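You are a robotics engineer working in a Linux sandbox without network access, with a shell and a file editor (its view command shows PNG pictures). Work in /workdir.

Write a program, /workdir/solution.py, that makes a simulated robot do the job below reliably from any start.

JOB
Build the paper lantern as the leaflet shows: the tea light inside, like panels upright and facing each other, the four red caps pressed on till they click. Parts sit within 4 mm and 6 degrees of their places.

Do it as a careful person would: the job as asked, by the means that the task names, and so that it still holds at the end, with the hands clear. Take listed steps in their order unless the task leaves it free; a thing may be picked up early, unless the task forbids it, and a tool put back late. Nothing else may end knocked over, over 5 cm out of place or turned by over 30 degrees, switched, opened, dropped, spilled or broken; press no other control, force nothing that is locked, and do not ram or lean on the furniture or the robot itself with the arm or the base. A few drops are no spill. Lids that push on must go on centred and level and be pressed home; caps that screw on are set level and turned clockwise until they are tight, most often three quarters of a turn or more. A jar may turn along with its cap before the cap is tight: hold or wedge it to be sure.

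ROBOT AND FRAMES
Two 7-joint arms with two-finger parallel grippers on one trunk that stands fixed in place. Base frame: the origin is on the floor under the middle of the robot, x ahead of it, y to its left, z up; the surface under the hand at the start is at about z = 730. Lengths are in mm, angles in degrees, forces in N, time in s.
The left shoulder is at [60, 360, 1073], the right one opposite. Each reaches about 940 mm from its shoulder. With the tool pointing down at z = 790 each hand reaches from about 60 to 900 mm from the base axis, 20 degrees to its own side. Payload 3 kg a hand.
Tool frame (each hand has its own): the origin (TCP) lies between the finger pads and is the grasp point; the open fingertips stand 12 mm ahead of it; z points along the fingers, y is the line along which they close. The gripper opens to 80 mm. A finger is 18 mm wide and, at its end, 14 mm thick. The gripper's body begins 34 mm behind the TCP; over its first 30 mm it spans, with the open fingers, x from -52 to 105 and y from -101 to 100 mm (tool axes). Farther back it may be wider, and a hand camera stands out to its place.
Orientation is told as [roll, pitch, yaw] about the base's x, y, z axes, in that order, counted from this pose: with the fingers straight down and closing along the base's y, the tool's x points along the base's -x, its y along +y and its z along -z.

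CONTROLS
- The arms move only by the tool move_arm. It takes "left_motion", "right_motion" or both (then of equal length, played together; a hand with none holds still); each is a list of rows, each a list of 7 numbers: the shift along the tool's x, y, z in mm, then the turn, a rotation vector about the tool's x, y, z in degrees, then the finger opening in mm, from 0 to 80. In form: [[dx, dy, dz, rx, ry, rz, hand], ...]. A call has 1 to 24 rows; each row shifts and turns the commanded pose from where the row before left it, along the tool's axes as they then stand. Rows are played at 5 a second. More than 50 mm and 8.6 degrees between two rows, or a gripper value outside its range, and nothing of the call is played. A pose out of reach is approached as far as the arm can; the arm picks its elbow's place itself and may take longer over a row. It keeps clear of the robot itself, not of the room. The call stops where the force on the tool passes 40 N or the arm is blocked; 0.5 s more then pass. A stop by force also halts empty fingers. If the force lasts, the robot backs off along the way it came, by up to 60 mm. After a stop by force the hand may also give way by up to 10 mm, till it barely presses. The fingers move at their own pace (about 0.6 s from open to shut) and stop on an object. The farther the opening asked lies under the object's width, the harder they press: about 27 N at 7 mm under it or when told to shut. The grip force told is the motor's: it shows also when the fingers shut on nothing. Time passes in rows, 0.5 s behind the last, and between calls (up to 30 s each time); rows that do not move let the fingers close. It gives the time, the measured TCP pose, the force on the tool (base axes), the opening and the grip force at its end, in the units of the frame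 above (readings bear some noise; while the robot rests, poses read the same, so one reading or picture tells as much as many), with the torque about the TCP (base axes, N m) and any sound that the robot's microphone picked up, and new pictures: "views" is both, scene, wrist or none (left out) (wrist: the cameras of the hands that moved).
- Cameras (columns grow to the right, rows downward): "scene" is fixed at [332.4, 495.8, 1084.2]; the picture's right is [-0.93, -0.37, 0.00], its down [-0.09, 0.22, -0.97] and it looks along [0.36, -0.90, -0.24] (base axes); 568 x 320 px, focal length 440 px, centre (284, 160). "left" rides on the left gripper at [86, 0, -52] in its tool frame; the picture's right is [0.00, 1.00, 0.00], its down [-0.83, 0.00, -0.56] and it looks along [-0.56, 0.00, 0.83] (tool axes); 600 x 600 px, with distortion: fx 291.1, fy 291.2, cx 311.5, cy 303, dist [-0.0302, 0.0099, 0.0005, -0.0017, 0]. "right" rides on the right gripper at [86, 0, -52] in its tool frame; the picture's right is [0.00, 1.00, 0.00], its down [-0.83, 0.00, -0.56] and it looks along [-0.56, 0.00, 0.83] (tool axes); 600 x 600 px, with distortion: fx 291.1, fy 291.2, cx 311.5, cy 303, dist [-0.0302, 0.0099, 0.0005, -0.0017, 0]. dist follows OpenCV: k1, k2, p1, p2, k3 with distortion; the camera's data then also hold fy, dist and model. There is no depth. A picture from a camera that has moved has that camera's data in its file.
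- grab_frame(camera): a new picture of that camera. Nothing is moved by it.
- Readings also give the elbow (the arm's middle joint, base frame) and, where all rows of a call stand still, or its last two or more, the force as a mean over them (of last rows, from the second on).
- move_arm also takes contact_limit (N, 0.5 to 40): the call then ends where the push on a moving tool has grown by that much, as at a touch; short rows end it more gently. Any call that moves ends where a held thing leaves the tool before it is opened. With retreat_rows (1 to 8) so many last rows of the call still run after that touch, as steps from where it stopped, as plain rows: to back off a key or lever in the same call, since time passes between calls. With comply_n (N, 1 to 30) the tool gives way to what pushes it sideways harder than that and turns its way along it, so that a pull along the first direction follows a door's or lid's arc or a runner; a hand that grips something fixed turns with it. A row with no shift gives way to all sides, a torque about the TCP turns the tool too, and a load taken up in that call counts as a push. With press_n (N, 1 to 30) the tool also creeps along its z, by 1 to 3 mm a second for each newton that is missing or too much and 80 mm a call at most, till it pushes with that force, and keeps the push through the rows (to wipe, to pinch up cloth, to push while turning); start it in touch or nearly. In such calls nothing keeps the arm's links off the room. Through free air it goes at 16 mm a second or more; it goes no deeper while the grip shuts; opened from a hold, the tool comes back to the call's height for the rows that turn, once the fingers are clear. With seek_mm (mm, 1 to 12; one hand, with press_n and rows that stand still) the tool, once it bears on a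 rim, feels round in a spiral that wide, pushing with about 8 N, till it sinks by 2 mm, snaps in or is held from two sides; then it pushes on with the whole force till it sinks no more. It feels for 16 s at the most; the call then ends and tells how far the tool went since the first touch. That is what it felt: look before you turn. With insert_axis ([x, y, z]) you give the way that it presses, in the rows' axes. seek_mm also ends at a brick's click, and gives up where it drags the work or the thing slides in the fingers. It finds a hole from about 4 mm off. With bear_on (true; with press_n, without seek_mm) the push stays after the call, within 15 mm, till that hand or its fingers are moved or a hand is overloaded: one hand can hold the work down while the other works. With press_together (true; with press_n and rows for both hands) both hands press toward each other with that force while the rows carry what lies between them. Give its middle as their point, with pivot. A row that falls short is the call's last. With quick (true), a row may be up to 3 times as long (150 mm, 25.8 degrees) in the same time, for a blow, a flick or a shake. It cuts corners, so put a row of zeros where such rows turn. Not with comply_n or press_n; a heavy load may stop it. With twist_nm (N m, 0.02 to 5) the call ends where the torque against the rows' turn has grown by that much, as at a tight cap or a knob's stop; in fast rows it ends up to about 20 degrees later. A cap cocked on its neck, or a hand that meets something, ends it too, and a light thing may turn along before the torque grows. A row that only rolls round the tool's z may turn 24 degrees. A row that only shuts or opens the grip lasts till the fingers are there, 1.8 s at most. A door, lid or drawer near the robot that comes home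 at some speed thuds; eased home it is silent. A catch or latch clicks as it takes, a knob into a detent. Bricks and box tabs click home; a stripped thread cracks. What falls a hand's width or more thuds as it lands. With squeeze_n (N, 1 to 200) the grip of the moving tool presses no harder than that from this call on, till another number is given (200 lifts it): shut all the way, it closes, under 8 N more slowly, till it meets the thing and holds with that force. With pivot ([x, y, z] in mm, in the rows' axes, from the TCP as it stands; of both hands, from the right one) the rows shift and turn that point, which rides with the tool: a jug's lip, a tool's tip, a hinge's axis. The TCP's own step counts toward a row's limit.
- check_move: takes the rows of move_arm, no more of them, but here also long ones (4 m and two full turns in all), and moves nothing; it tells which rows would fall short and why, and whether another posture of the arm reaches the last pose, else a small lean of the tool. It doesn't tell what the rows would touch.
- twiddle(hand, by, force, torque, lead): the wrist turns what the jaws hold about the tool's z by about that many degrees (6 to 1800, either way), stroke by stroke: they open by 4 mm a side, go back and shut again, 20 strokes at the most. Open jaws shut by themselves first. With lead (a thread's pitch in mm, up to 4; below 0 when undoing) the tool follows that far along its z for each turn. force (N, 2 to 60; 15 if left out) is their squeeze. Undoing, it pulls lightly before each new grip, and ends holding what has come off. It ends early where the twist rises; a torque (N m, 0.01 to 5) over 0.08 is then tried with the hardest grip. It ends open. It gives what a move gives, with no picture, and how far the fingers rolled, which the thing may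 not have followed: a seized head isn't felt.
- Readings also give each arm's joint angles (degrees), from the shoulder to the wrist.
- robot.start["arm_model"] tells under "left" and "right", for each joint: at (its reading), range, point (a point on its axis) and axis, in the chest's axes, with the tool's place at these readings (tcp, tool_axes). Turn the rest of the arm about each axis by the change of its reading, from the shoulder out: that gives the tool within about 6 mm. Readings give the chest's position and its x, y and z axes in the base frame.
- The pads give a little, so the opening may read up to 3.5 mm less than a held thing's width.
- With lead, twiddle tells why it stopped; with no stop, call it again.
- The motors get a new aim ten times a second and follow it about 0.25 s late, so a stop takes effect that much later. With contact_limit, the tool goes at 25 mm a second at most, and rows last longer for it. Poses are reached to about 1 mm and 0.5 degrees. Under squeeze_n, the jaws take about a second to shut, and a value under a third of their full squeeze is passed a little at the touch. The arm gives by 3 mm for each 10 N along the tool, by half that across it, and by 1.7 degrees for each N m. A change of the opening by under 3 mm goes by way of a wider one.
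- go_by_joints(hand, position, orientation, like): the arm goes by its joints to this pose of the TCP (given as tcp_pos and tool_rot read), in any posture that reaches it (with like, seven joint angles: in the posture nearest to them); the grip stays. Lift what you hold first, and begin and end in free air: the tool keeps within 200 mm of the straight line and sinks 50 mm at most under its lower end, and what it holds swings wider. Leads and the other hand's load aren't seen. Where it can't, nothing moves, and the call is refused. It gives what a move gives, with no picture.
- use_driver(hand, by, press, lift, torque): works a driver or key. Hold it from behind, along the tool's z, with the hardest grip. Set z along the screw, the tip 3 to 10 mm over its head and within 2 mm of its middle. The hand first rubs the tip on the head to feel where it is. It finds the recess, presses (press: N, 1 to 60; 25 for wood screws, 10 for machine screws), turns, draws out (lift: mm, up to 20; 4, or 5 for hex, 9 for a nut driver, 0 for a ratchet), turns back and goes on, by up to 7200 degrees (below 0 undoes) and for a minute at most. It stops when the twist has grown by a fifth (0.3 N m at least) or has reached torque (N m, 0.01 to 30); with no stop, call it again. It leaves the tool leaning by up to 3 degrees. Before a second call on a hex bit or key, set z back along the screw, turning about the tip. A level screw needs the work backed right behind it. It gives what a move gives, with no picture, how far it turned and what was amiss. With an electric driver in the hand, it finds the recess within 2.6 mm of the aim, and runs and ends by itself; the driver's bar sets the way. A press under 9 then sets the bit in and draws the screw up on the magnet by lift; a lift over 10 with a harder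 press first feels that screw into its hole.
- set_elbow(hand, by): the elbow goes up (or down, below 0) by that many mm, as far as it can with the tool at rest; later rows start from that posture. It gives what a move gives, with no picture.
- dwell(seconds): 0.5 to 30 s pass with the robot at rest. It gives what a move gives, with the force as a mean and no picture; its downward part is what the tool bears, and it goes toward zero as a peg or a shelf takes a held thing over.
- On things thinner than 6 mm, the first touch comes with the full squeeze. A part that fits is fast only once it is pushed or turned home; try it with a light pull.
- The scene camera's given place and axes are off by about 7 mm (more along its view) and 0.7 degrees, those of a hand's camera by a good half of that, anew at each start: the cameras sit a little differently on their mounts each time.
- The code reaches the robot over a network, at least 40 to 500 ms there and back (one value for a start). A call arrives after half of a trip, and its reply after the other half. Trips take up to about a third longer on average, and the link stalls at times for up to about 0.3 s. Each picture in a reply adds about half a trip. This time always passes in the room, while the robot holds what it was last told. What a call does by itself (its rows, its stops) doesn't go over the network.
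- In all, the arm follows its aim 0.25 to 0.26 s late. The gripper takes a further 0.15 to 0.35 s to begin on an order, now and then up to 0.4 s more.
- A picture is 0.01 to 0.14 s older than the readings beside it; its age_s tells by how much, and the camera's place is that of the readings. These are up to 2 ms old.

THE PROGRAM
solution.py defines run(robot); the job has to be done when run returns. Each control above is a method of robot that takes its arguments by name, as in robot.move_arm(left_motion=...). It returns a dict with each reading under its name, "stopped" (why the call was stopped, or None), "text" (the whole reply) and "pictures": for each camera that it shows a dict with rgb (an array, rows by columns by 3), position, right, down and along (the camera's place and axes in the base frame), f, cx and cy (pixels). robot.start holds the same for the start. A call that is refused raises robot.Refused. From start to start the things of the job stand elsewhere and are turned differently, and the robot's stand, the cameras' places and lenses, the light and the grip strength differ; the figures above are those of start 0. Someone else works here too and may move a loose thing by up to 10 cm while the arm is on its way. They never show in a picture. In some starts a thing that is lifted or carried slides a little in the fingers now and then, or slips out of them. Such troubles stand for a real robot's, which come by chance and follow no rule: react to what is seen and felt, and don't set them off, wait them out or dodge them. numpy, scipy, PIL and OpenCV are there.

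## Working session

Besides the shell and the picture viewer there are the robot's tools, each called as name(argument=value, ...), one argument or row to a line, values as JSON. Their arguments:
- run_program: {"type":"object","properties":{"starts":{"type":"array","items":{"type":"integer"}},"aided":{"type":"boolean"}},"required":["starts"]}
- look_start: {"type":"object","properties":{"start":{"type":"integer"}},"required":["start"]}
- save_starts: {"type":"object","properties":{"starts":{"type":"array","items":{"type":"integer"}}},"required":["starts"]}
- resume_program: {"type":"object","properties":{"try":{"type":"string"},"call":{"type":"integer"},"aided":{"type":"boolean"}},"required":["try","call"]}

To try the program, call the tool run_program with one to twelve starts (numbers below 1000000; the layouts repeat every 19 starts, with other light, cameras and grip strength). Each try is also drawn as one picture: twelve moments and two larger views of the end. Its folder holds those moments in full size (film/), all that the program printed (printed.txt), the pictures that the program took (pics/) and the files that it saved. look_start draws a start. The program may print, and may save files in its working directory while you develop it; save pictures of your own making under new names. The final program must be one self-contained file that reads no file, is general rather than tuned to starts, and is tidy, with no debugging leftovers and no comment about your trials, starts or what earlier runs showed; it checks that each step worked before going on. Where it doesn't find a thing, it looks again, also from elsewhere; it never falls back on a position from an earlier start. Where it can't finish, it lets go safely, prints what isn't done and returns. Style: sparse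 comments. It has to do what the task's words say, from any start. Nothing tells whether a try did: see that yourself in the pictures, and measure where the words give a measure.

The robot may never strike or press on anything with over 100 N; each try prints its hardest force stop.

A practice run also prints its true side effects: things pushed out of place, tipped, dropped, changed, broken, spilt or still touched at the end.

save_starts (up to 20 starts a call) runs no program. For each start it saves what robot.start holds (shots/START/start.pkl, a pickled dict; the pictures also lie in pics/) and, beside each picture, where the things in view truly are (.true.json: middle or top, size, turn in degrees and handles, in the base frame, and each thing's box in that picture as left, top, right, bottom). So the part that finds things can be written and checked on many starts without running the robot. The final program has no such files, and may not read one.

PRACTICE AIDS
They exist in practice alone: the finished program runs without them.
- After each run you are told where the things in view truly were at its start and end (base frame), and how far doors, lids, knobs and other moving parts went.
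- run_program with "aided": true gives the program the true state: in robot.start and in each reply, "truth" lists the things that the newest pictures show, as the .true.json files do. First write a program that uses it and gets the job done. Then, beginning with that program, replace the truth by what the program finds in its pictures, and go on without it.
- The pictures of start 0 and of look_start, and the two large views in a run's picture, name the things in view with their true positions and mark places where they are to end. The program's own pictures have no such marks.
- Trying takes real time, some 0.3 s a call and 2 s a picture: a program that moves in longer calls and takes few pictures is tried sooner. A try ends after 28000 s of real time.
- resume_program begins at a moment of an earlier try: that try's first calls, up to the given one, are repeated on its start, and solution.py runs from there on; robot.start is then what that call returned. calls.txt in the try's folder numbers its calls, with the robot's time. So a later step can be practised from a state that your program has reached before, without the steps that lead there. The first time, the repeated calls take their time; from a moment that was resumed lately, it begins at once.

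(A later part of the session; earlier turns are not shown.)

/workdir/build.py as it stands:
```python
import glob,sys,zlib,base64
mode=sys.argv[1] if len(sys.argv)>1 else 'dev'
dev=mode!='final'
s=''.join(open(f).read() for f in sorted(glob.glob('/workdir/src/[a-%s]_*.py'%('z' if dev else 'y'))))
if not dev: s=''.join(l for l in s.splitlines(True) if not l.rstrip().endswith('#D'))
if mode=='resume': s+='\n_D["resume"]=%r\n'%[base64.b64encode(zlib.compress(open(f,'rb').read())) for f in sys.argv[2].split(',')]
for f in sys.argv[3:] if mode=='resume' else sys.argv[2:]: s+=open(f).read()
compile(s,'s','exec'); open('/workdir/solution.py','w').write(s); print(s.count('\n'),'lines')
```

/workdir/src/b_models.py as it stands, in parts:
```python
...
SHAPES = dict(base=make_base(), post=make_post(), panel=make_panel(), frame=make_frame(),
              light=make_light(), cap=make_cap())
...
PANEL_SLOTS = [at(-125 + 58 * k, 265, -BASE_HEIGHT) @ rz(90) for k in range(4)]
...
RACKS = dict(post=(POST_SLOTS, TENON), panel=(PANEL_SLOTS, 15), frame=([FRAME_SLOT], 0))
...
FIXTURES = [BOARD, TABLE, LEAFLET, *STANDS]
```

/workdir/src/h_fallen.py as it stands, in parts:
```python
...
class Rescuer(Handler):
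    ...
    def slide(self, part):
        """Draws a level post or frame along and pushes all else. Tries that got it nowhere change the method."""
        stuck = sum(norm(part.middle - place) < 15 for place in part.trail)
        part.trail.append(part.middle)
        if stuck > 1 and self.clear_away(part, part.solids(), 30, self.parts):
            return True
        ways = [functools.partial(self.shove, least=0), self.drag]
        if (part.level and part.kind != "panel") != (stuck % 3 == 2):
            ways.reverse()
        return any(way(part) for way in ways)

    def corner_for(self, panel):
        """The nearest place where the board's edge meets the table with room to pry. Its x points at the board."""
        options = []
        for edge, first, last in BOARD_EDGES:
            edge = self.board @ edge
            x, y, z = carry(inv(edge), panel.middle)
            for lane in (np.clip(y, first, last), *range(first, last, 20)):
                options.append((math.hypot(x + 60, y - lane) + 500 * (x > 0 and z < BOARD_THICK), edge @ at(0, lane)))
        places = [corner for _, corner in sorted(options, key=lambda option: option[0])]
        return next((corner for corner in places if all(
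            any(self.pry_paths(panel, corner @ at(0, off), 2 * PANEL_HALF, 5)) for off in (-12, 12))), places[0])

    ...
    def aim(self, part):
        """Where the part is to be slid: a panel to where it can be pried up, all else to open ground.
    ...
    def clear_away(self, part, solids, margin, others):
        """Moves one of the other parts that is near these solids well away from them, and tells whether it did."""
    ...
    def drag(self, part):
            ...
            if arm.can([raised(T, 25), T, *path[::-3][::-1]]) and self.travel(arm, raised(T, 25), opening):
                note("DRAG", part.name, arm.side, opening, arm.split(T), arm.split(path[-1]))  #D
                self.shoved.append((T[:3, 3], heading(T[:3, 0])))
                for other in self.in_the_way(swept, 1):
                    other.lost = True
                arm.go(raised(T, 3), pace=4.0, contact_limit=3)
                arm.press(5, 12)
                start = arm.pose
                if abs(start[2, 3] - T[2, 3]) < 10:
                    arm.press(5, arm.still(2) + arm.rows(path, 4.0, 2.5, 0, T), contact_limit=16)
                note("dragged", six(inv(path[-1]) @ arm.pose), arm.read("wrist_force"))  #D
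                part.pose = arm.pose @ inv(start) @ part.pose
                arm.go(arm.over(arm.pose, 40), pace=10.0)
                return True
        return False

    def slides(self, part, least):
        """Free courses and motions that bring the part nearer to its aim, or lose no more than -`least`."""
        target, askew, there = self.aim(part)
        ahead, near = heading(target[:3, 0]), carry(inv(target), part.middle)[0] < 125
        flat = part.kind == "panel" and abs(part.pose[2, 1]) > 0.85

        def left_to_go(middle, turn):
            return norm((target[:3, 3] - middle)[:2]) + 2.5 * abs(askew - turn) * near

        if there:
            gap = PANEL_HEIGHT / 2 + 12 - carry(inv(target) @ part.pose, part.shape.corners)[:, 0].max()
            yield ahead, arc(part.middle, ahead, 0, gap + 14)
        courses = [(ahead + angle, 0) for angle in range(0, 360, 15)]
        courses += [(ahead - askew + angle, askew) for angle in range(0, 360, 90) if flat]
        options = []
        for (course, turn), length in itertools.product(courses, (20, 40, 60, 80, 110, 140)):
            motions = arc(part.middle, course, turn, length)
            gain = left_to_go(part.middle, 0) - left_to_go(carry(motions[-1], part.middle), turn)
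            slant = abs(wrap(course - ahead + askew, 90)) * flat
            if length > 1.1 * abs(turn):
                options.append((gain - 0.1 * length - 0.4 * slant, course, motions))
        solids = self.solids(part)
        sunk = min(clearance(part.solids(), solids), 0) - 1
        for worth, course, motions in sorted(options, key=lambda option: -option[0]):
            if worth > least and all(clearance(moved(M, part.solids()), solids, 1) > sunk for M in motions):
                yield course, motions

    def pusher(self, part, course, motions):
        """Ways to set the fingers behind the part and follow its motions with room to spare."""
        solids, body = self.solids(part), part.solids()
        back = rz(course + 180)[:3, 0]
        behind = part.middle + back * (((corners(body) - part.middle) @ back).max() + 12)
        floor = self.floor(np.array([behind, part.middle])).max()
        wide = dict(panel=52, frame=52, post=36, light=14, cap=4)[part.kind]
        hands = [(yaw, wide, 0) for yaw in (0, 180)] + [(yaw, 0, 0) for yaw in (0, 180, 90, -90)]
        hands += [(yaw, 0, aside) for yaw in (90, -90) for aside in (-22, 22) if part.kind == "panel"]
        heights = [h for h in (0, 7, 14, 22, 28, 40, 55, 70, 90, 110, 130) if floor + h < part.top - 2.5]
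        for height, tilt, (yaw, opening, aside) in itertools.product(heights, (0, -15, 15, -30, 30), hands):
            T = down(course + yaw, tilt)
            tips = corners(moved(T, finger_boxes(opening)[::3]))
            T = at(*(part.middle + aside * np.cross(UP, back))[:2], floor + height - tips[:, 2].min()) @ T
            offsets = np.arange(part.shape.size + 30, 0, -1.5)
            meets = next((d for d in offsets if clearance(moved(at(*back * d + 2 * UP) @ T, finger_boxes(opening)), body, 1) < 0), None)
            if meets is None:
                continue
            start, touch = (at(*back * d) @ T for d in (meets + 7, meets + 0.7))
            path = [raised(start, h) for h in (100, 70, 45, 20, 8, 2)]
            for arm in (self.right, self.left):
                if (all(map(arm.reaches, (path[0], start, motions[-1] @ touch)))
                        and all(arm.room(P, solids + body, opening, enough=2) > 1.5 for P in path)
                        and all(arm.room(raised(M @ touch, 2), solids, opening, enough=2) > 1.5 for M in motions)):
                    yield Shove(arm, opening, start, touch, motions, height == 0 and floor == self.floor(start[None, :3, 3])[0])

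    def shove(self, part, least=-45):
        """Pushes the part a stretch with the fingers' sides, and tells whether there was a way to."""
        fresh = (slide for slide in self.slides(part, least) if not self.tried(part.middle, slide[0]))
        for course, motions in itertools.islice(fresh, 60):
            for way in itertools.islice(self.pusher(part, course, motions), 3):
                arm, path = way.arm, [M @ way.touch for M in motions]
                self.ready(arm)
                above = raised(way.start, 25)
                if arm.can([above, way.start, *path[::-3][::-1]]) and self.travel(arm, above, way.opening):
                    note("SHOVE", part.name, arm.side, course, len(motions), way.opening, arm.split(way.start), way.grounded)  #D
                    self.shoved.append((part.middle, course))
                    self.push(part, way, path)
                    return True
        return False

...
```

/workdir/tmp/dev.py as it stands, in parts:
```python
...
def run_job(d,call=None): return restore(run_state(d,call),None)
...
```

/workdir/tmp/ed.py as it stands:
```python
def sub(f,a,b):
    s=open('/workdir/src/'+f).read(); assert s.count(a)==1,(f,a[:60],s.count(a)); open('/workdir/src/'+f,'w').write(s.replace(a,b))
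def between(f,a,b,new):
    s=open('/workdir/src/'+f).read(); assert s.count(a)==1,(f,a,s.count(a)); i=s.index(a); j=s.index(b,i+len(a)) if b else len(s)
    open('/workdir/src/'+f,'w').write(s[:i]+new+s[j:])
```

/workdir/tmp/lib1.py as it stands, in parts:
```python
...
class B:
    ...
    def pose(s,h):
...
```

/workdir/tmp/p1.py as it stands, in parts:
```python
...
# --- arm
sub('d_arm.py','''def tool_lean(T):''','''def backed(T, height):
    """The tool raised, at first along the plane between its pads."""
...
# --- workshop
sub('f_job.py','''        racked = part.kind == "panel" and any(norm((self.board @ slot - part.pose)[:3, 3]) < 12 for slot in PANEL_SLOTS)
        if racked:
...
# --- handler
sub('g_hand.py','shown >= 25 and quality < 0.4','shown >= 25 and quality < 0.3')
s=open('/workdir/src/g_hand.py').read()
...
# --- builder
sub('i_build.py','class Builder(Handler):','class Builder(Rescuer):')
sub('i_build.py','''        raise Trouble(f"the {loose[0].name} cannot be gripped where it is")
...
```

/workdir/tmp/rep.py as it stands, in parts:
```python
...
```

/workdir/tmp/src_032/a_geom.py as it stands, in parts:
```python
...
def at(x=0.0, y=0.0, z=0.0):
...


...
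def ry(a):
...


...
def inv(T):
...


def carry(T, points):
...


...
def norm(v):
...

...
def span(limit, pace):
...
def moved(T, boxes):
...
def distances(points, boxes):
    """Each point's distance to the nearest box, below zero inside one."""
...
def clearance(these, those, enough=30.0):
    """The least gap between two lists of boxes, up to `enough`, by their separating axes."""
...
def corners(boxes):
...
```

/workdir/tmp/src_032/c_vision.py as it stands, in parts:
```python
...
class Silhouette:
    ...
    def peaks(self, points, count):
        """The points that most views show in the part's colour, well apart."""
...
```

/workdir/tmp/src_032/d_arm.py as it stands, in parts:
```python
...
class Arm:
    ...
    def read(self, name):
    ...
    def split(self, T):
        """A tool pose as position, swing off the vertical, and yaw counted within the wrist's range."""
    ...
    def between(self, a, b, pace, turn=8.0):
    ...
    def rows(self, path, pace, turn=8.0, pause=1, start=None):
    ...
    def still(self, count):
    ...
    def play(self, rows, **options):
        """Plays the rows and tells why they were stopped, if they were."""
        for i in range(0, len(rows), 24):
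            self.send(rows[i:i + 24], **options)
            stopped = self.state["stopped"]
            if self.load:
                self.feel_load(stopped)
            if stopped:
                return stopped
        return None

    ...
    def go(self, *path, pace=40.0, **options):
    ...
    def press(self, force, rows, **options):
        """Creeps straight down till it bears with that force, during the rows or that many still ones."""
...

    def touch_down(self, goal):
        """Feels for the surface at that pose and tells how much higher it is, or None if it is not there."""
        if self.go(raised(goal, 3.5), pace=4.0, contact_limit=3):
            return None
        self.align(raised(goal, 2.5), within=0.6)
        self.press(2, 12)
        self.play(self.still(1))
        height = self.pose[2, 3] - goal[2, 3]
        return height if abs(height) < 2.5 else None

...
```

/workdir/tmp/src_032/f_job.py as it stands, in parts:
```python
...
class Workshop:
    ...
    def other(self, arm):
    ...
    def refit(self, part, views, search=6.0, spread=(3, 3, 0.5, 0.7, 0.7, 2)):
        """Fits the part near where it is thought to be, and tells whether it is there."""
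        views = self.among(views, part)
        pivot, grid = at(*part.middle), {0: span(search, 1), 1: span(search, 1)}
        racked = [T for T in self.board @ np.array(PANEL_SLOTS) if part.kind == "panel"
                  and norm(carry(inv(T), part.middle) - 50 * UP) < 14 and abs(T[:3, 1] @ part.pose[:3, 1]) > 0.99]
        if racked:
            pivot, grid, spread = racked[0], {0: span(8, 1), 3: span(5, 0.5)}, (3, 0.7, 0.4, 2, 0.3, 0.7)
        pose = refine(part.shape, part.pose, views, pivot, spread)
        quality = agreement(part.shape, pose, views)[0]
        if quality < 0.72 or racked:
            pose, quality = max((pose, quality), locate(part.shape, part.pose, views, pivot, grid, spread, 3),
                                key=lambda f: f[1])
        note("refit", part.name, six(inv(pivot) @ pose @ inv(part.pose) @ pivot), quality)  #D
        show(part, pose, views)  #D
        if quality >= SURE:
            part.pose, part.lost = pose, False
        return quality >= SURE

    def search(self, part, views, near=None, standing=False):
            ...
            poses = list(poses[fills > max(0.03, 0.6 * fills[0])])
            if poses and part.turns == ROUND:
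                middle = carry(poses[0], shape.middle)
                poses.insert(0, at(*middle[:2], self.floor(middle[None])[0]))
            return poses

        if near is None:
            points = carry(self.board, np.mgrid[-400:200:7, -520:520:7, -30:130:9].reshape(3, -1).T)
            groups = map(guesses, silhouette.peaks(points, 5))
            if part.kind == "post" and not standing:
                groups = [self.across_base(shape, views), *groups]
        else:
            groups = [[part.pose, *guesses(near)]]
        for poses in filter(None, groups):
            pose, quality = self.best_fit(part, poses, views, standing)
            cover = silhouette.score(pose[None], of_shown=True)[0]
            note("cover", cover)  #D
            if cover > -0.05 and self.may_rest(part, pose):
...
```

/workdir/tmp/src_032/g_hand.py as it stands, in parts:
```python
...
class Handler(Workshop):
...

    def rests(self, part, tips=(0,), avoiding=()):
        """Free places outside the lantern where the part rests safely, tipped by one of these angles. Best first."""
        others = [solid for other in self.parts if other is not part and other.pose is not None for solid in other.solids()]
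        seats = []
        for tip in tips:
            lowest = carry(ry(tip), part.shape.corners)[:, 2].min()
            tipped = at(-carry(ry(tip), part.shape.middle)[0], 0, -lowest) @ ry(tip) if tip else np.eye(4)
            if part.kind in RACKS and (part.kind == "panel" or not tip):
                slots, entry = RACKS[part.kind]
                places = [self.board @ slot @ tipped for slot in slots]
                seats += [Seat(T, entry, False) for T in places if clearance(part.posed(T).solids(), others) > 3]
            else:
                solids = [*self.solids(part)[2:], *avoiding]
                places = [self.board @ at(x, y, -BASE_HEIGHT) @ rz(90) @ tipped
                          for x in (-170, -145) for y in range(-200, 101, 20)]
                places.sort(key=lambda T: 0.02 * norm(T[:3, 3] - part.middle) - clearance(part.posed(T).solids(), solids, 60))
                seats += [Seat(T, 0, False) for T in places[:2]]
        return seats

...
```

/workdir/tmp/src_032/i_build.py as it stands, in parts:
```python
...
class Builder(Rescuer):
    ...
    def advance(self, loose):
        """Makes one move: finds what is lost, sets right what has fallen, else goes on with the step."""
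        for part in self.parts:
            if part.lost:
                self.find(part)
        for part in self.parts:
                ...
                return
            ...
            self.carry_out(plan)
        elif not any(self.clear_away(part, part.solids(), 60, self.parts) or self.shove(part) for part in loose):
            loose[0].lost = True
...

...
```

View /workdir/tmp/a.png

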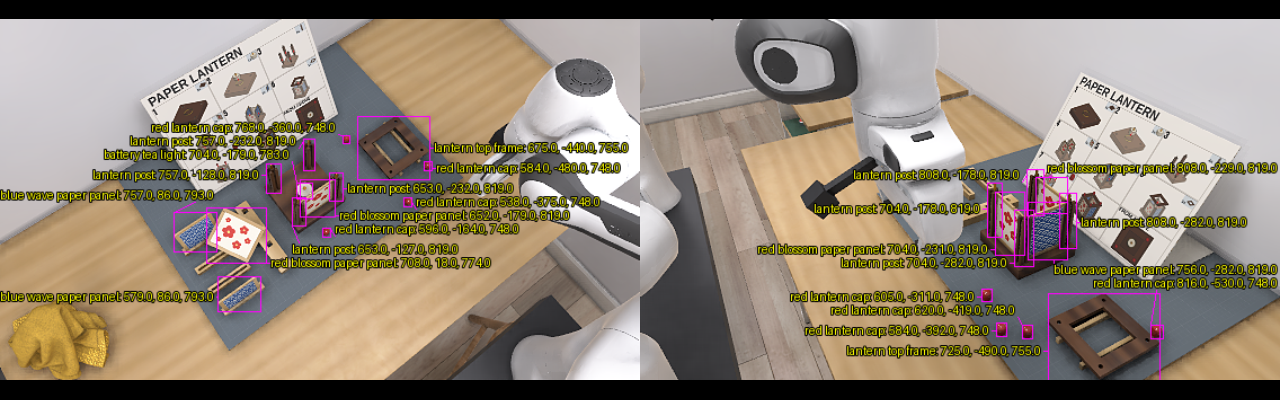

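```bash
cd /workdir && python3 tmp/story.py 036_start50 480 3100 | grep -v "pushed\|dragged" | cut -c1-110 | awk 'NR<=200' | grep -v "search" | head -70; cat > tmp/t26.py <<'E'
exec(open('/workdir/tmp/dev.py').read())
job=run_job('runs/036_start49',380)
part=next(p for p in job.parts if p.seat is None and p.fallen)
print(part.pose, part.middle, corners(part.solids()).round(), job.aim(part)[0][:3,3])
solids=job.solids(part)
print([round(clearance(part.solids(),[s]),1) for s in solids])
for least in (0,-45,-200):
    t=time.time(); n=0
    for course,motions in itertools.islice(job.slides(part,least),60):
        n+=1
        ways=list(itertools.islice(job.pusher(part,course,motions),1))
        if ways: print(part.middle,course,len(motions),ways[0].arm.side,ways[0].opening,ways[0].arm.split(ways[0].start)); break
    else: print(least,'none',n)
E
python3 tmp/t26.py
```

```text
495 SHOVE wave panel left 90 14 0 (722 -21 750 -0 -0 -90) True
514 PRY left -1 16.72 94.00
841 SHOVE wave panel right 105 14 0 (797 -40 767 7 -29 195) False
860 SHOVE wave panel left 75 11 0 (757 -36 766 -3 -14 -15) False
910 DRAG wave panel left 0 (799 101 768 -14 3 -41) (738 132 768 -12 -6 0)
983 DRAG wave panel left 0 (798 113 757 -15 3 -39) (738 135 757 -13 -7 2)
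1033 DRAG wave panel left 0 (789 120 766 -11 4 -37) (726 137 766 -11 -2 -1)
1092 SHOVE wave panel left -19 4 0 (778 199 741 -0 0 -110) True
1112 DRAG wave panel left 80 (815 162 751 -5 0 -206) (730 186 751 -5 -1 -182)
1163 SHOVE wave panel left 79 2 0 (846 87 753 -5 -29 -190) True
1182 DRAG wave panel left 80 (800 184 746 0 1 -3) (680 194 746 0 1 -3)
1200 SHOVE wave panel left 178 6 52 (834 181 743 -0 -15 -2) True
1220 PRY left -1 0.00 109.00
1259 LEFT wave panel (-0.1 1.6 0.1 0.7 -0.2 0.4) True
1260 PICK wave panel left 161 (628 -3 836 45 -0 -90) 17 (630 79 824 -45 -0 -90)
1351 LEFT wave panel (0.0 0.0 0.0 0.0 0.0 0.0) False
1351 TROUBLE the wave panel is not where it was put
1395 SHOVE wave panel left 90 14 52 (684 -36 750 -0 -0 -90) True
1416 SHOVE wave panel left 89 2 52 (685 101 750 -0 0 -90) True
1435 PRY left -1 0.00 109.00
1473 LEFT wave panel (0.4 1.5 0.1 0.6 -0.2 0.3) True
1474 PICK wave panel left 161 (628 -3 836 45 -0 -90) 17 (630 79 824 -45 -0 -90)
1576 LEFT wave panel (0.0 0.0 0.0 0.0 0.0 0.0) False
1576 TROUBLE the wave panel is not where it was put
1622 SHOVE wave panel left 135 6 0 (617 -38 750 -0 0 -135) True
1651 SHOVE wave panel left 184 6 0 (619 104 750 -0 -0 -85) True
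1678 SHOVE wave panel right 210 4 52 (561 86 750 -0 0 210) True
1698 SHOVE wave panel right 199 4 0 (540 69 743 -5 14 199) True
1717 SHOVE wave panel right 16 2 52 (421 31 741 0 -0 16) True
1737 SHOVE wave panel right 0 1 52 (438 50 741 0 -0 0) True
1757 PRY right -1 -0.00 94.00
2113 PICK wave panel right 82 (747 -12 812 39 -0 89) 17 (630 -10 799 40 0 90)
2229 TROUBLE the wave panel did not go in
2649 SHOVE wave panel left 75 11 0 (811 -37 767 -7 -29 -15) False
2700 SHOVE wave panel left 71 8 0 (830 14 753 -9 -28 -198) True
2724 DRAG wave panel left 0 (873 157 745 -9 -20 -202) (771 226 745 -0 -22 -178)
2783 SHOVE wave panel left 77 8 0 (845 42 753 -6 -29 -192) True
2807 DRAG wave panel left 80 (871 167 752 -11 -13 -202) (788 173 752 -4 -16 -178)
2853 SHOVE wave panel left 79 2 0 (856 97 753 -5 -29 -10) True
2872 DRAG wave panel left 80 (877 190 751 -10 -13 -202) (794 186 751 -4 -16 -178)
2889 SHOVE wave panel left -105 2 0 (891 254 744 -8 -28 -15) True
2907 DRAG wave panel left 80 (855 160 753 -6 -14 -182) (774 176 753 -5 -15 -176)
2925 DRAG wave panel left 80 (848 163 752 -5 -14 -177) (768 173 752 -5 -14 -177)
2942 DRAG wave panel left 80 (798 170 750 -4 0 9) (717 184 750 -4 1 3)
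2988 SHOVE wave panel left 191 11 52 (880 192 744 5 -29 -168) True
3007 PRY left -1 0.00 109.00
3043 LEFT wave panel (-0.1 0.8 0.1 0.3 -0.2 0.4) True
[[  0.38   0.45   0.81 662.74]
 [ -0.86  -0.16   0.49  -8.75]
 [  0.35  -0.88   0.32 756.  ]
 [  0.     0.     0.     1.  ]] [706.83  18.09 773.49] [[644.  32. 741.]
 [732.  85. 776.]
 [646.  31. 738.]
 [734.  85. 773.]
 [680. -49. 774.]
 [768.   5. 809.]
 [682. -49. 771.]
 [770.   4. 805.]] [704.39 241.75 729.41]
[-0.4, 8.6, 30.0, -0.6, 30.0, -1.1, 0.9, 22.3, 30.0, 30.0, 30.0, 30.0, 30.0, 30.0, 30.0, 30.0, 30.0, 30.0, 30.0, 30.0, 30.0, 30.0, 30.0, 30.0, 30.0, 30.0, -0.9, 30.0, 30.0, 30.0, 30.0, 30.0, 30.0, 30.0, 30.0, 30.0, 30.0, 30.0, 30.0, 30.0, 30.0, 30.0, 30.0, 30.0, 30.0, 30.0, 30.0, 30.0, 30.0, 30.0, 30.0, 30.0]
0 none 0
-45 none 0
-200 none 0
```

```bash
cd /workdir && python3 - <<'E'
import sys; sys.path.insert(0,'tmp')
from ed import *
sub('h_fallen.py','''    def slides(self, part, least):
        """Free courses and motions that bring the part nearer to its aim, or lose no more than -`least`."""
''','''    def slides(self, part, least, give):
        """Courses and motions that bring the part nearer to its aim, or lose no more than -`least`.
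        They meet nothing loose, and the part need ride no higher than `give` over what is fixed."""
''')
between('h_fallen.py','''        solids = self.solids(part)
        sunk = min(''','    def pusher','''        solids = self.solids(part)
        groups = [(things, min(clearance(part.solids(), things), 0) - 1 - slack)
                  for things, slack in ((solids[:len(FIXTURES)], give), (solids[len(FIXTURES):], 0))]
        for worth, course, motions in sorted(options, key=lambda option: -option[0]):
            if worth > least and all(clearance(moved(M, part.solids()), things, 1) > sunk
                                     for M in motions for things, sunk in groups):
                yield course, motions

''')
sub('h_fallen.py','def shove(self, part, least=-45):','def shove(self, part, least=0, give=0):')
sub('h_fallen.py','self.slides(part, least) if','self.slides(part, least, give) if')
sub('h_fallen.py','ways = [functools.partial(self.shove, least=0), self.drag]','ways = [self.shove, self.drag]')
sub('h_fallen.py','''    def corner_for(self''','''    def loosen(self, part):
        """The last resorts: move a neighbour away, or push the part any way that it may go."""
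        return (self.clear_away(part, part.solids(), 60, self.parts) or self.shove(part, -45)
                or any(self.shove(part, least, 14) for least in (0, -80)))

    def corner_for(self''')
sub('i_build.py','elif not any(self.clear_away(part, part.solids(), 60, self.parts) or self.shove(part) for part in loose):','elif not any(map(self.loosen, loose)):')
# drag in short calls
sub('h_fallen.py','''                if abs(start[2, 3] - T[2, 3]) < 10:
                    arm.press(5, arm.still(2) + arm.rows(path, 4.0, 2.5, 0, T), contact_limit=16)
''','''                rows = arm.rows(path, 4.0, 2.5, 0, T)
                for i in range(0, len(rows), 7):
                    if abs(arm.pose[2, 3] - T[2, 3]) > 7 or arm.press(5, arm.still(2) + rows[i:i + 7], contact_limit=14):
                        break
''')
between('d_arm.py','''        for i in range(0, len(rows), 24):
            axis =''','    def touch_down','''        return self.play(rows, press_n=force, insert_axis=[float(v) for v in -self.pose[2, :3]], **options)

''')
# sideways rests of a panel
between('g_hand.py','    def rests(self','''            if part.kind in RACKS and''','''    def rests(self, part, tips=(0,), avoiding=()):
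        """Free places outside the lantern where the part rests safely, tipped by one of these angles. Best first.
        A panel on its side is too long for its rack, so it stands there with one corner dipped into the slot."""
        others = [solid for other in self.parts if other is not part and other.pose is not None for solid in other.solids()]
        seats = []
        for tip, dip in itertools.product(tips, (0, -11, 11)):
            if bool(dip) != (part.kind == "panel" and abs(tip) == 90):
                continue
            lowest = carry(ry(tip + dip), part.shape.corners)[:, 2].min()
            tipped = at(-carry(ry(tip + dip), part.shape.middle)[0] - 0.7 * dip, 0, -lowest) @ ry(tip + dip) if tip else np.eye(4)
''')
sub('f_job.py','''pivot, grid, spread = racked[0], {0: span(8, 1), 3: span(5, 0.5)}, (3, 0.7, 0.4, 2, 0.3, 0.7)
''','''pivot, grid = racked[0], {0: span(8, 1), 3: span(5, 0.5)}
            spread = (3, 0.7, 1.5, 2, 2, 0.7) if part.fallen else (3, 0.7, 0.4, 2, 0.3, 0.7)
''')
E
sed -i 's/for least in (0,-45,-200)/for least in (0,-80)/; s/job.slides(part,least)/job.slides(part,least,14)/' tmp/t26.py; cat >> tmp/t26.py <<'E'
for s in job.rests(part,(90,-90,180))[::1]:
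    k=min(PANEL_SLOTS,key=lambda T:norm((job.board@T)[:3,3]-carry(s.pose,part.shape.middle)))
    print(carry(inv(job.board@k)@s.pose,part.shape.corners)[[0,1,4,5]][:,[0,2]].round().tolist())
E
python3 tmp/t26.py | tail -9; awk '$1>=358 && $1<=490' runs/036_start51/log.txt | grep "search\|cover" | cut -c1-100 | head -50
```

```text
[[-55.0, 92.0], [52.0, 113.0], [-37.0, 0.0], [70.0, 21.0]]
[[-52.0, 113.0], [55.0, 92.0], [-70.0, 21.0], [37.0, 0.0]]
[[-52.0, 113.0], [55.0, 92.0], [-70.0, 21.0], [37.0, 0.0]]
[[70.0, 21.0], [-37.0, 0.0], [52.0, 113.0], [-55.0, 92.0]]
[[70.0, 21.0], [-37.0, 0.0], [52.0, 113.0], [-55.0, 92.0]]
[[37.0, 0.0], [-70.0, 21.0], [55.0, 92.0], [-52.0, 113.0]]
[[37.0, 0.0], [-70.0, 21.0], [55.0, 92.0], [-52.0, 113.0]]
[[47.0, 109.0], [47.0, 0.0], [-47.0, 109.0], [-47.0, 0.0]]
[[47.0, 109.0], [47.0, 0.0], [-47.0, 109.0], [-47.0, 0.0]]
358 507s search wave panel (275.5 193.2 843.3) (0.0 -0.6 0.8) 0.40 [[0.40 146] [0.40 34] [0.35 113] 
358 507s cover 0.86
373 535s search wave panel (698.0 -177.4 767.7) (-1.0 -0.1 -0.2) 0.41 [[0.49 133] [0.49 47] [0.46 98
373 535s cover 0.15
373 535s search wave panel (893.1 -137.6 885.5) (0.3 -0.9 -0.1) 0.17 [[0.17 94] [0.17 86]]
373 535s cover 0.02
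373 535s search wave panel (761.2 -183.6 748.9) (0.4 0.5 -0.7) 0.50 [[0.50 138] [0.49 43]]
373 535s cover 0.10
383 558s search wave panel (725.9 -196.6 833.6) (0.2 -0.0 1.0) 0.35 [[0.48 98] [0.47 82] [0.37 112] 
383 558s cover 0.18
392 573s search wave panel (892.9 -138.0 881.9) (0.3 -0.9 -0.0) 0.24 [[0.24 92] [0.23 88]]
392 573s cover -0.06
411 601s search wave panel (267.1 186.6 829.0) (-0.2 -0.9 -0.4) 0.35 [[0.35 116] [0.35 64] [0.34 123
411 601s cover 0.76
411 601s search wave panel (266.8 -527.9 880.7) (-0.1 0.9 -0.3) 0.40 [[0.40 107] [0.39 73] [0.30 111
411 601s cover 0.79
426 632s search wave panel (711.5 -173.4 773.7) (-0.9 -0.4 0.0) 0.48 [[0.50 148] [0.50 32] [0.49 126
426 632s cover 0.17
426 632s search wave panel (275.6 -429.1 871.7) (-0.1 1.0 -0.3) 0.32 [[0.32 126] [0.32 106] [0.32 74
426 632s cover 0.93
436 653s search wave panel (709.1 -176.6 778.3) (0.9 0.4 -0.0) 0.45 [[0.45 91] [0.45 89] [0.44 106] 
436 653s cover 0.02
453 679s search wave panel (718.3 -143.9 873.5) (0.4 0.1 -0.9) 0.40 [[0.40 155] [0.40 25] [0.39 154]
453 679s cover 0.12
453 679s search wave panel (715.7 -177.0 757.8) (-0.1 -0.6 0.8) 0.45 [[0.45 140] [0.45 40] [0.39 131
453 679s cover 0.14
453 679s search wave panel (294.8 166.1 875.5) (0.1 1.0 0.1) 0.35 [[0.35 82] [0.32 121] [0.32 59] [0
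453 679s cover 0.80
463 722s search wave panel (708.3 -131.9 869.3) (-0.2 1.0 -0.0) 0.44 [[0.44 90] [0.42 90] [0.40 105]
463 722s cover 0.13
478 743s search wave panel (702.9 -140.7 877.7) (0.1 1.0 0.0) 0.69 [[0.69 91] [0.69 89] [0.68 90] [0
478 743s cover 0.39
478 743s search wave panel (708.5 -139.2 855.9) (0.1 1.0 -0.2) 0.52 [[0.52 99] [0.52 81] [0.47 94] [
478 743s cover 0.27
478 743s search wave panel (700.4 -182.5 785.3) (-1.0 0.0 -0.1) 0.52 [[0.52 97] [0.52 83] [0.47 75] 
478 743s cover 0.40
478 743s search wave panel (709.1 -165.6 804.6) (0.9 -0.2 -0.4) 0.50 [[0.50 111] [0.50 69] [0.48 109
478 743s cover 0.34
478 743s search wave panel (865.7 -230.7 881.1) (-0.4 0.9 0.2) 0.27 [[0.27 105] [0.27 76]]
478 743s cover 0.05
487 769s search wave panel (702.0 -140.8 877.0) (-0.1 -1.0 -0.0) 0.78 [[0.78 91] [0.78 91] [0.78 91]
487 769s cover 0.17
```

```bash
cd /workdir && python3 - <<'E'
import sys; sys.path.insert(0,'tmp')
from ed import *
sub('f_job.py','''            groups = map(guesses, silhouette.peaks(points, 5))
''','''            borne = distances(points, self.solids(part)) < 0.8 * shape.size + 8
            groups = map(guesses, silhouette.peaks(points[borne], 5))
''')
E
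python3 tmp/t26.py | sed -n '13,15p'; cat > tmp/t29.py <<'E'
exec(open('/workdir/tmp/dev.py').read())
job=run_job('runs/036_start43',1515)
pts=carry(job.board, np.mgrid[-400:200:7, -520:520:7, -30:130:9].reshape(3, -1).T)
t=time.time(); d=distances(pts,job.solids()); print(time.time()-t,len(job.solids()),[(k,round(s.size),(d<0.8*s.size+8).mean().round(2)) for k,s in SHAPES.items()])
E
python3 tmp/t29.py; awk '$1>=1511 && $1<=1530' runs/036_start43/log.txt | cut -c1-220; ls runs/036_start49 runs/036_start50 | grep check_0[23456] | tr '\n' ' '
```

```text
[706.83  18.09 773.49] 121.32247867647 14 right 0 [758.9  -25.15 805.41  -0.     0.   211.32]
[706.83  18.09 773.49] 121.32247867647 14 right 0 [758.9  -25.15 805.41  -0.     0.   211.32]
[[-55.0, 92.0], [52.0, 113.0], [-37.0, 0.0], [70.0, 21.0]]
0.7497601509094238 53 [('base', 104, np.float64(0.68)), ('post', 75, np.float64(0.56)), ('panel', 72, np.float64(0.52)), ('frame', 93, np.float64(0.63)), ('light', 27, np.float64(0.27)), ('cap', 13, np.float64(0.2))]
1511 2765s PICK cap right 32.57 (655.0 -308.0 757.4 9.1 -3.4 74.8) 30.40 (806.1 -177.7 901.3 2.6 -9.7 15.0)
1514 2774s refit cap (0.2 0.1 -0.1 0.0 0.0 -0.1) 0.89
1516 2776s refit cap (-0.1 -0.3 0.1 0.0 -0.1 -0.0) 0.83
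1526 2787s gripped 16.70 [0.50 -0.30 -0.60]
1527 2788s TROUBLE no way leads to the place for the cap
1530 2792s base seen 0.14 4
1530 2792s hold cap (-2.8 -0.1 1.4 0.0 -0.1 0.0) 0.52 0.80 16.70
check_0209.pkl check_0254.pkl check_0274.pkl check_0340.pkl check_0349.pkl check_0358.pkl check_0367.pkl check_0376.pkl check_0241.pkl check_0263.pkl check_0285.pkl check_0327.pkl check_0362.pkl check_0403.pkl check_0438.pkl check_0456.pkl check_0502.pkl 
```

```bash
cd /workdir && python3 build.py resume runs/036_start49/check_0340.pkl,runs/036_start50/check_0502.pkl
```

```text
2329 lines
```

resume_program(
  try="036_start50",
  call=502,
)

```text
start 50: the program ran to its end; ended at 1301 s after 259 calls; force stops 0; side effects: none; picture: runs/037_start50/film.png
truly, at the start (base frame, mm): battery tea light middle [537.0, -39.0, 752.0], turned -2.0 degrees; lantern post middle [647.0, -85.0, 813.0], turned -90.0 degrees; lantern post middle [699.0, -85.0, 813.0], turned -90.0 degrees; lantern post middle [751.0, -85.0, 813.0], turned -90.0 degrees; lantern post middle [803.0, -85.0, 813.0], turned -90.0 degrees; red blossom paper panel middle [631.0, 35.0, 793.0], turned -90.0 degrees; red blossom paper panel middle [747.0, 35.0, 793.0], turned -90.0 degrees; blue wave paper panel middle [689.0, 35.0, 793.0], turned -90.0 degrees; blue wave paper panel middle [805.0, 35.0, 793.0], turned -90.0 degrees; lantern top frame middle [725.0, -490.0, 755.0], turned -90.0 degrees; red lantern cap middle [619.0, -419.0, 748.0], turned 175.0 degrees; red lantern cap middle [583.0, -392.0, 748.0], turned 33.0 degrees; red lantern cap middle [850.0, -353.0, 748.0], turned -46.0 degrees; red lantern cap middle [815.0, -530.0, 748.0], turned 102.0 degrees
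truly, at the end (base frame, mm): battery tea light middle [754.0, -230.0, 783.0], turned -17.0 degrees; lantern post middle [703.0, -178.0, 819.0], turned 0.0 degrees; lantern post middle [807.0, -178.0, 819.0], turned -90.0 degrees; lantern post middle [703.0, -281.0, 819.0], turned -90.0 degrees; lantern post middle [807.0, -282.0, 819.0], turned -90.0 degrees; red blossom paper panel middle [807.0, -229.0, 819.0], turned -90.0 degrees; red blossom paper panel middle [703.0, -230.0, 819.0], turned -90.0 degrees; blue wave paper panel middle [755.0, -281.0, 819.0], turned -180.0 degrees; blue wave paper panel middle [756.0, -177.0, 819.0], turned 0.0 degrees; lantern top frame middle [755.0, -230.0, 879.0], turned 0.0 degrees; red lantern cap middle [807.0, -178.0, 893.0], turned -171.0 degrees; red lantern cap middle [703.0, -281.0, 893.0], turned 35.0 degrees; red lantern cap middle [807.0, -282.0, 893.0], turned -50.0 degrees; red lantern cap middle [703.0, -178.0, 893.0], turned 134.0 degrees
undone []
```

resume_program(
  try="036_start49",
  call=340,
)

```text
start 49: the program ran to its end; ended at 1533 s after 644 calls; force stops 0; side effects: none; picture: runs/038_start49/film.png
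truly, at the start (base frame, mm): battery tea light middle [560.0, -235.0, 757.0], turned 31.0 degrees; lantern post middle [597.0, -35.0, 813.0], turned -90.0 degrees; lantern post middle [649.0, -35.0, 813.0], turned -90.0 degrees; lantern post middle [701.0, -35.0, 813.0], turned -90.0 degrees; lantern post middle [753.0, -35.0, 813.0], turned -90.0 degrees; red blossom paper panel middle [581.0, 85.0, 793.0], turned -90.0 degrees; red blossom paper panel middle [697.0, 85.0, 793.0], turned -90.0 degrees; blue wave paper panel middle [639.0, 85.0, 793.0], turned -90.0 degrees; blue wave paper panel middle [755.0, 85.0, 793.0], turned -90.0 degrees; lantern top frame middle [675.0, -440.0, 755.0], turned -90.0 degrees; red lantern cap middle [596.0, -164.0, 748.0], turned -32.0 degrees; red lantern cap middle [584.0, -480.0, 748.0], turned 26.0 degrees; red lantern cap middle [538.0, -375.0, 748.0], turned -145.0 degrees; red lantern cap middle [768.0, -360.0, 748.0], turned -125.0 degrees
truly, at the end (base frame, mm): battery tea light middle [704.0, -179.0, 783.0], turned 27.0 degrees; lantern post middle [653.0, -128.0, 819.0], turned 0.0 degrees; lantern post middle [757.0, -128.0, 819.0], turned -90.0 degrees; lantern post middle [653.0, -232.0, 819.0], turned -90.0 degrees; lantern post middle [757.0, -232.0, 819.0], turned -90.0 degrees; red blossom paper panel middle [757.0, -179.0, 819.0], turned 90.0 degrees; red blossom paper panel middle [652.0, -179.0, 819.0], turned -90.0 degrees; blue wave paper panel middle [704.0, -232.0, 819.0], turned 180.0 degrees; blue wave paper panel middle [705.0, -127.0, 819.0], turned 0.0 degrees; lantern top frame middle [704.0, -180.0, 879.0], turned 0.0 degrees; red lantern cap middle [757.0, -128.0, 893.0], turned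 -18.0 degrees; red lantern cap middle [757.0, -232.0, 893.0], turned 41.0 degrees; red lantern cap middle [653.0, -128.0, 893.0], turned -129.0 degrees; red lantern cap middle [653.0, -232.0, 893.0], turned -110.0 degrees
undone []
```

```bash
cd /workdir; python3 tmp/story.py 037_start50 0 9999 "sunk|sought" | head -40; python3 tmp/story.py 038_start49 | head -50
```

```text
511 search wave panel (731.5 176.4 731.4) (1.0 -0.0 -0.0) 0.75
514 PRY left -1 16.56 94.00
542 sunk (-0.7 -0.4 -0.3 -0.0 0.1 0.2) [0.00 0.90 3.40]
547 LEFT wave panel (-0.8 0.7 -0.7 -0.4 -0.0 0.6) True
548 PICK wave panel left 103 (628 -4 799 46 -0 -90) 17 (630 49 839 -55 -0 -90)
580 sunk (0.3 -1.0 3.8 -0.0 -0.4 0.1) [-0.90 0.30 -0.10]
581 sunk (0.5 -0.5 1.3 -0.0 -0.3 0.1) [-1.30 1.40 4.30]
586 LEFT wave panel (-0.8 -0.5 -0.5 0.7 -0.0 -0.2) True
590 PICK wave panel right 2 (628 36 838 -0 -0 89) 17 (755 -177 865 -0 -0 -0)
620 sunk (0.5 0.2 92.9 -0.2 -0.1 -0.1) [-0.10 -0.20 -0.10]
622 sunk (0.1 -0.1 0.6 -0.3 0.0 -0.1) [-1.00 -0.60 3.50]
627 LEFT wave panel (0.6 1.5 -0.4 -0.0 0.2 0.4) True
628 PICK top frame right 2 (672 -489 754 0 -0 -89) 39 (755 -282 878 -0 -0 -0)
646 sunk (-0.6 -0.3 0.1 -0.2 -0.0 0.1) [-0.20 -0.40 1.30]
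647 sunk (-0.2 -1.3 0.0 -0.2 -0.0 0.1) [-1.00 -0.80 4.80]
650 LEFT top frame (-0.4 -0.9 -0.1 -0.1 -0.1 0.1) True
651 PICK cap right 2 (815 -529 753 0 -0 -6) 30 (703 -176 897 0 -0 15)
674 sunk (0.8 0.7 -0.0 -0.3 0.1 -0.1) [-1.70 -0.10 5.10]
678 LEFT cap (-0.6 -0.4 1.2 0.2 0.1 0.2) True
679 PICK cap right 0 (620 -417 754 -0 0 0) 30 (807 -177 897 0 -0 15)
699 sunk (1.0 0.0 1.4 -0.0 0.2 0.1) [-0.50 -1.00 4.30]
703 LEFT cap (1.2 0.2 -0.6 0.4 -0.9 0.0) True
704 PICK cap right 0 (604 -309 754 0 -0 0) 30 (808 -281 897 0 -0 -0)
724 sunk (0.1 0.6 0.5 0.2 -0.1 0.1) [-0.30 -0.50 4.50]
728 LEFT cap (0.5 0.1 -1.2 -0.1 -0.7 0.1) True
729 PICK cap right 0 (583 -391 754 0 -0 -2) 30 (702 -281 897 0 -0 0)
755 sunk (0.7 0.8 0.5 0.0 -0.4 0.1) [0.30 -1.10 5.70]
759 LEFT cap (0.5 0.5 1.5 0.8 -0.1 0.1) True
349 search blossom panel (706.8 18.1 773.5) (0.8 0.5 0.3) 0.87
353 SHOVE blossom panel right 121 14 0 (759 -26 805 -0 0 211) False
355 pushed 0 (63 111 -0 0 0 -29)
376 search wave panel (756.5 85.4 792.6) (0.1 0.0 1.0) 0.80
379 SHOVE blossom panel right 149 6 0 (761 -37 772 0 -0 59) False
381 pushed 0 (-0 -55 -0 0 -0 0)
393 search blossom panel (706.5 21.4 774.8) (-0.8 -0.5 -0.4) 0.87
396 SHOVE blossom panel right 209 2 52 (755 49 823 14 -26 29) False
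398 pushed 0 (-17 -0 7 -0 -0 -0)
410 search blossom panel (706.9 17.7 773.5) (-0.8 -0.5 -0.3) 0.84
416 SHOVE blossom panel left -75 2 0 (674 52 774 -3 14 14) False
418 pushed 0 (0 17 -0 0 0 -0)
441 search wave panel (756.6 85.2 792.3) (0.1 0.0 1.0) 0.78
445 SHOVE blossom panel right 254 2 0 (730 104 775 -7 -29 164) False
447 pushed 0 (-0 -0 -0 0 -0 -0)
458 search blossom panel (704.8 10.2 758.9) (0.9 0.5 -0.0) 0.82
462 SHOVE blossom panel right 119 4 0 (758 -38 772 -0 0 209) False
464 pushed 0 (0 0 -1 -0 -0 0)
484 search wave panel (756.6 85.0 792.1) (0.1 0.0 1.0) 0.76
489 DRAG blossom panel left 0 (668 -36 777 -10 12 32) (650 183 777 -2 16 2)
500 dragged (-0 -19 9 -0 -0 -0) [0 -0 -0.60]
546 search wave panel (756.6 85.9 792.3) (0.1 0.0 1.0) 0.77
550 SHOVE blossom panel right 89 11 0 (666 42 759 -0 -15 179) False
553 pushed 0 (-0 0 0 0 -0 -0)
579 search wave panel (756.6 85.8 792.3) (0.1 -0.0 1.0) 0.78
588 SHOVE blossom panel left 73 4 0 (667 139 750 -0 -0 -16) True
593 pushed 0 (-0 -0 0 0 0 0)
604 search blossom panel (729.2 226.8 735.5) (0.9 -0.5 0.0) 0.78
607 SHOVE blossom panel left 151 4 0 (794 191 741 -0 0 -118) True
612 pushed 0 (0 -0 1 0 0 0)
623 search blossom panel (688.2 234.4 731.2) (1.0 -0.2 0.0) 0.78
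626 SHOVE blossom panel left -9 2 52 (619 245 741 -0 -0 -9) True
630 pushed 0 (0 -0 0 0 -0 0)
641 search blossom panel (708.4 235.9 731.0) (-1.0 0.0 -0.0) 0.86
644 SHOVE blossom panel left -90 3 52 (708 298 741 -0 0 -90) True
648 pushed 1 (15 -0 0 0 0 -0)
659 search blossom panel (709.6 222.3 730.6) (1.0 -0.0 -0.0) 0.75
663 PRY left 1 5.21 94.00
700 LEFT blossom panel (0.1 -0.6 -3.4 0.6 0.3 0.4) True
701 PICK blossom panel left 53 (638 135 802 -59 1 -90) 17 (637 85 839 20 -0 -90)
736 LEFT blossom panel (1.8 0.7 0.1 -2.7 0.0 0.0) True
739 PICK blossom panel right 4 (642 83 839 0 2 89) 17 (756 -180 865 0 0 90)
778 LEFT blossom panel (0.4 -0.1 -0.3 0.2 -0.1 0.2) True
781 PICK wave panel left 35 (760 85 838 -15 4 -90) 17 (703 -127 865 -0 -15 -0)
820 LEFT wave panel (-0.3 0.2 -0.7 0.6 -0.0 0.3) True
823 PICK wave panel right 1 (577 85 839 0 -0 90) 17 (703 -232 865 -0 -0 -0)
863 LEFT wave panel (-1.0 0.8 -0.3 -0.1 0.3 0.0) True
864 PICK top frame right 2 (619 -439 754 0 0 -90) 39 (703 -232 878 -0 -0 -0)
891 LEFT top frame (-0.2 0.3 0.1 -0.1 -0.2 0.1) True
892 PICK cap right 0 (766 -360 753 0 -0 0) 30 (651 -231 897 0 -0 15)
```

```bash
cd /workdir; cp -r src tmp/src_038; python3 build.py final; python3 - <<'E'
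import ast,re,collections
s=open('/workdir/solution.py').read(); t=ast.parse(s)
words=collections.Counter(re.findall(r'[A-Za-z_]\w*',s))
names=set()
for n in ast.walk(t):
    if isinstance(n,(ast.FunctionDef,ast.ClassDef)): names.add(n.name)
    if isinstance(n,ast.Name) and isinstance(n.ctx,ast.Store): names.add(n.id)
    if isinstance(n,ast.Attribute) and isinstance(n.ctx,ast.Store): names.add(n.attr)
    if isinstance(n,ast.alias): names.add(n.asname or n.name)
print('once:',[n for n in names if words[n]<2])
for f in ast.walk(t):
    if isinstance(f,ast.FunctionDef):
        st={n.id for n in ast.walk(f) if isinstance(n,ast.Name) and isinstance(n.ctx,ast.Store)}|{a.arg for a in f.args.args}
        ld={n.id for n in ast.walk(f) if isinstance(n,ast.Name) and isinstance(n.ctx,ast.Load)}
        u=st-ld-{'_','self'}
        if u: print(f.name,u)
import builtins
defined=names|{a.arg for n in ast.walk(t) if isinstance(n,ast.arguments) for a in n.args+n.kwonlyargs+[x for x in (n.vararg,n.kwarg) if x]}|set(dir(builtins))|{n.name for n in ast.walk(t) if isinstance(n,ast.ExceptHandler)}
print('undefined',{n.id for n in ast.walk(t) if isinstance(n,ast.Name)}-defined)
E
grep -n '.\{121,\}' src/[a-y]_*.py | grep -v '#D$'; grep -n '#' solution.py | cut -c1-150
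```

```text
2143 lines
once: ['on_level']
undefined set()
src/c_vision.py:273:            self.layers.append((view, np.dstack([cv2.GaussianBlur(gain, (0, 0), 1.5), cv2.dilate(known, np.ones((3, 3)))])))
src/e_plan.py:33:    offsets, heights = dict(light=((0, 5), (17, 10, 21)), post=((5, 8), (90, 70, 50, 20)), cap=((6, 8.5), (13, 9, 17)))[kind]
src/f_job.py:25:        pose, quality = locate(shape, T, [view], T, {0: span(9, 1.5), 1: span(9, 1.5), 5: span(7, 1.75)}, (5, 5, 8, 0, 0, 3), 3)
src/f_job.py:195:                poses = at(*point) @ steps_of(np.c_[np.zeros((500, 3)), Rotation.random(500, 0).as_rotvec(degrees=True)])
src/g_hand.py:140:        """Carries the held part over the seat, lines it up, lets it in and lets go. `pose` is the seat's, turned to suit."""
src/g_hand.py:219:        others = [solid for other in self.parts if other is not part and other.pose is not None for solid in other.solids()]
src/g_hand.py:225:            tipped = at(-carry(ry(tip + dip), part.shape.middle)[0] - 0.7 * dip, 0, -lowest) @ ry(tip + dip) if tip else np.eye(4)
src/g_hand.py:234:                places.sort(key=lambda T: 0.02 * norm(T[:3, 3] - part.middle) - clearance(part.posed(T).solids(), solids, 60))
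src/h_fallen.py:18:    """Openings and tool poses that set the fingertips on the wood of a part that lies flat, so that they can turn it."""
src/h_fallen.py:201:            return any(all(self.right.room(raised(M @ T, h), solids[2:], part.width + 13, enough=7) > 6 for h in (0, 50, 100))
src/h_fallen.py:252:                    if abs(arm.pose[2, 3] - T[2, 3]) > 7 or arm.press(5, arm.still(2) + rows[i:i + 7], contact_limit=14):
src/h_fallen.py:305:            meets = next((d for d in offsets if clearance(moved(at(*back * d + 2 * UP) @ T, finger_boxes(opening)), body, 1) < 0), None)
src/h_fallen.py:314:                    yield Shove(arm, opening, start, touch, motions, height == 0 and floor == self.floor(start[None, :3, 3])[0])
35:# ---------------------------------------------------------------- geometry
209:# ---------------------------------------------------------------- the parts
338:# The board with its racks and leaflet, in the base's frame: origin on top of the base, leaflet toward +x.
355:# ---------------------------------------------------------------- vision
357:# Tests on log(red / green), log(blue / green) and green, once the camera's tint is taken off.
673:# ---------------------------------------------------------------- the arms
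676:EASY = 12.0  # reach kept in reserve where there is a choice
702:        self.midway = 0.0  # the tool's y at which the camera sees the jaws meet
914:# ---------------------------------------------------------------- where to grip
949:# Per kind: its width between the pads, and the turns that leave it unchanged.
1059:# ---------------------------------------------------------------- looking round
1063:# Views of the base: yaw, tilt, distance, and how far aside and below it lies in the picture.
1067:# Views of the table: the point looked at, in the base's frame, then yaw and tilt.
1399:# ---------------------------------------------------------------- handling
1490:            # One camera can hardly tell how far off a cap is, and things slide downward.
1641:# ---------------------------------------------------------------- parts that have fallen
1981:# ---------------------------------------------------------------- the leaflet's steps
```

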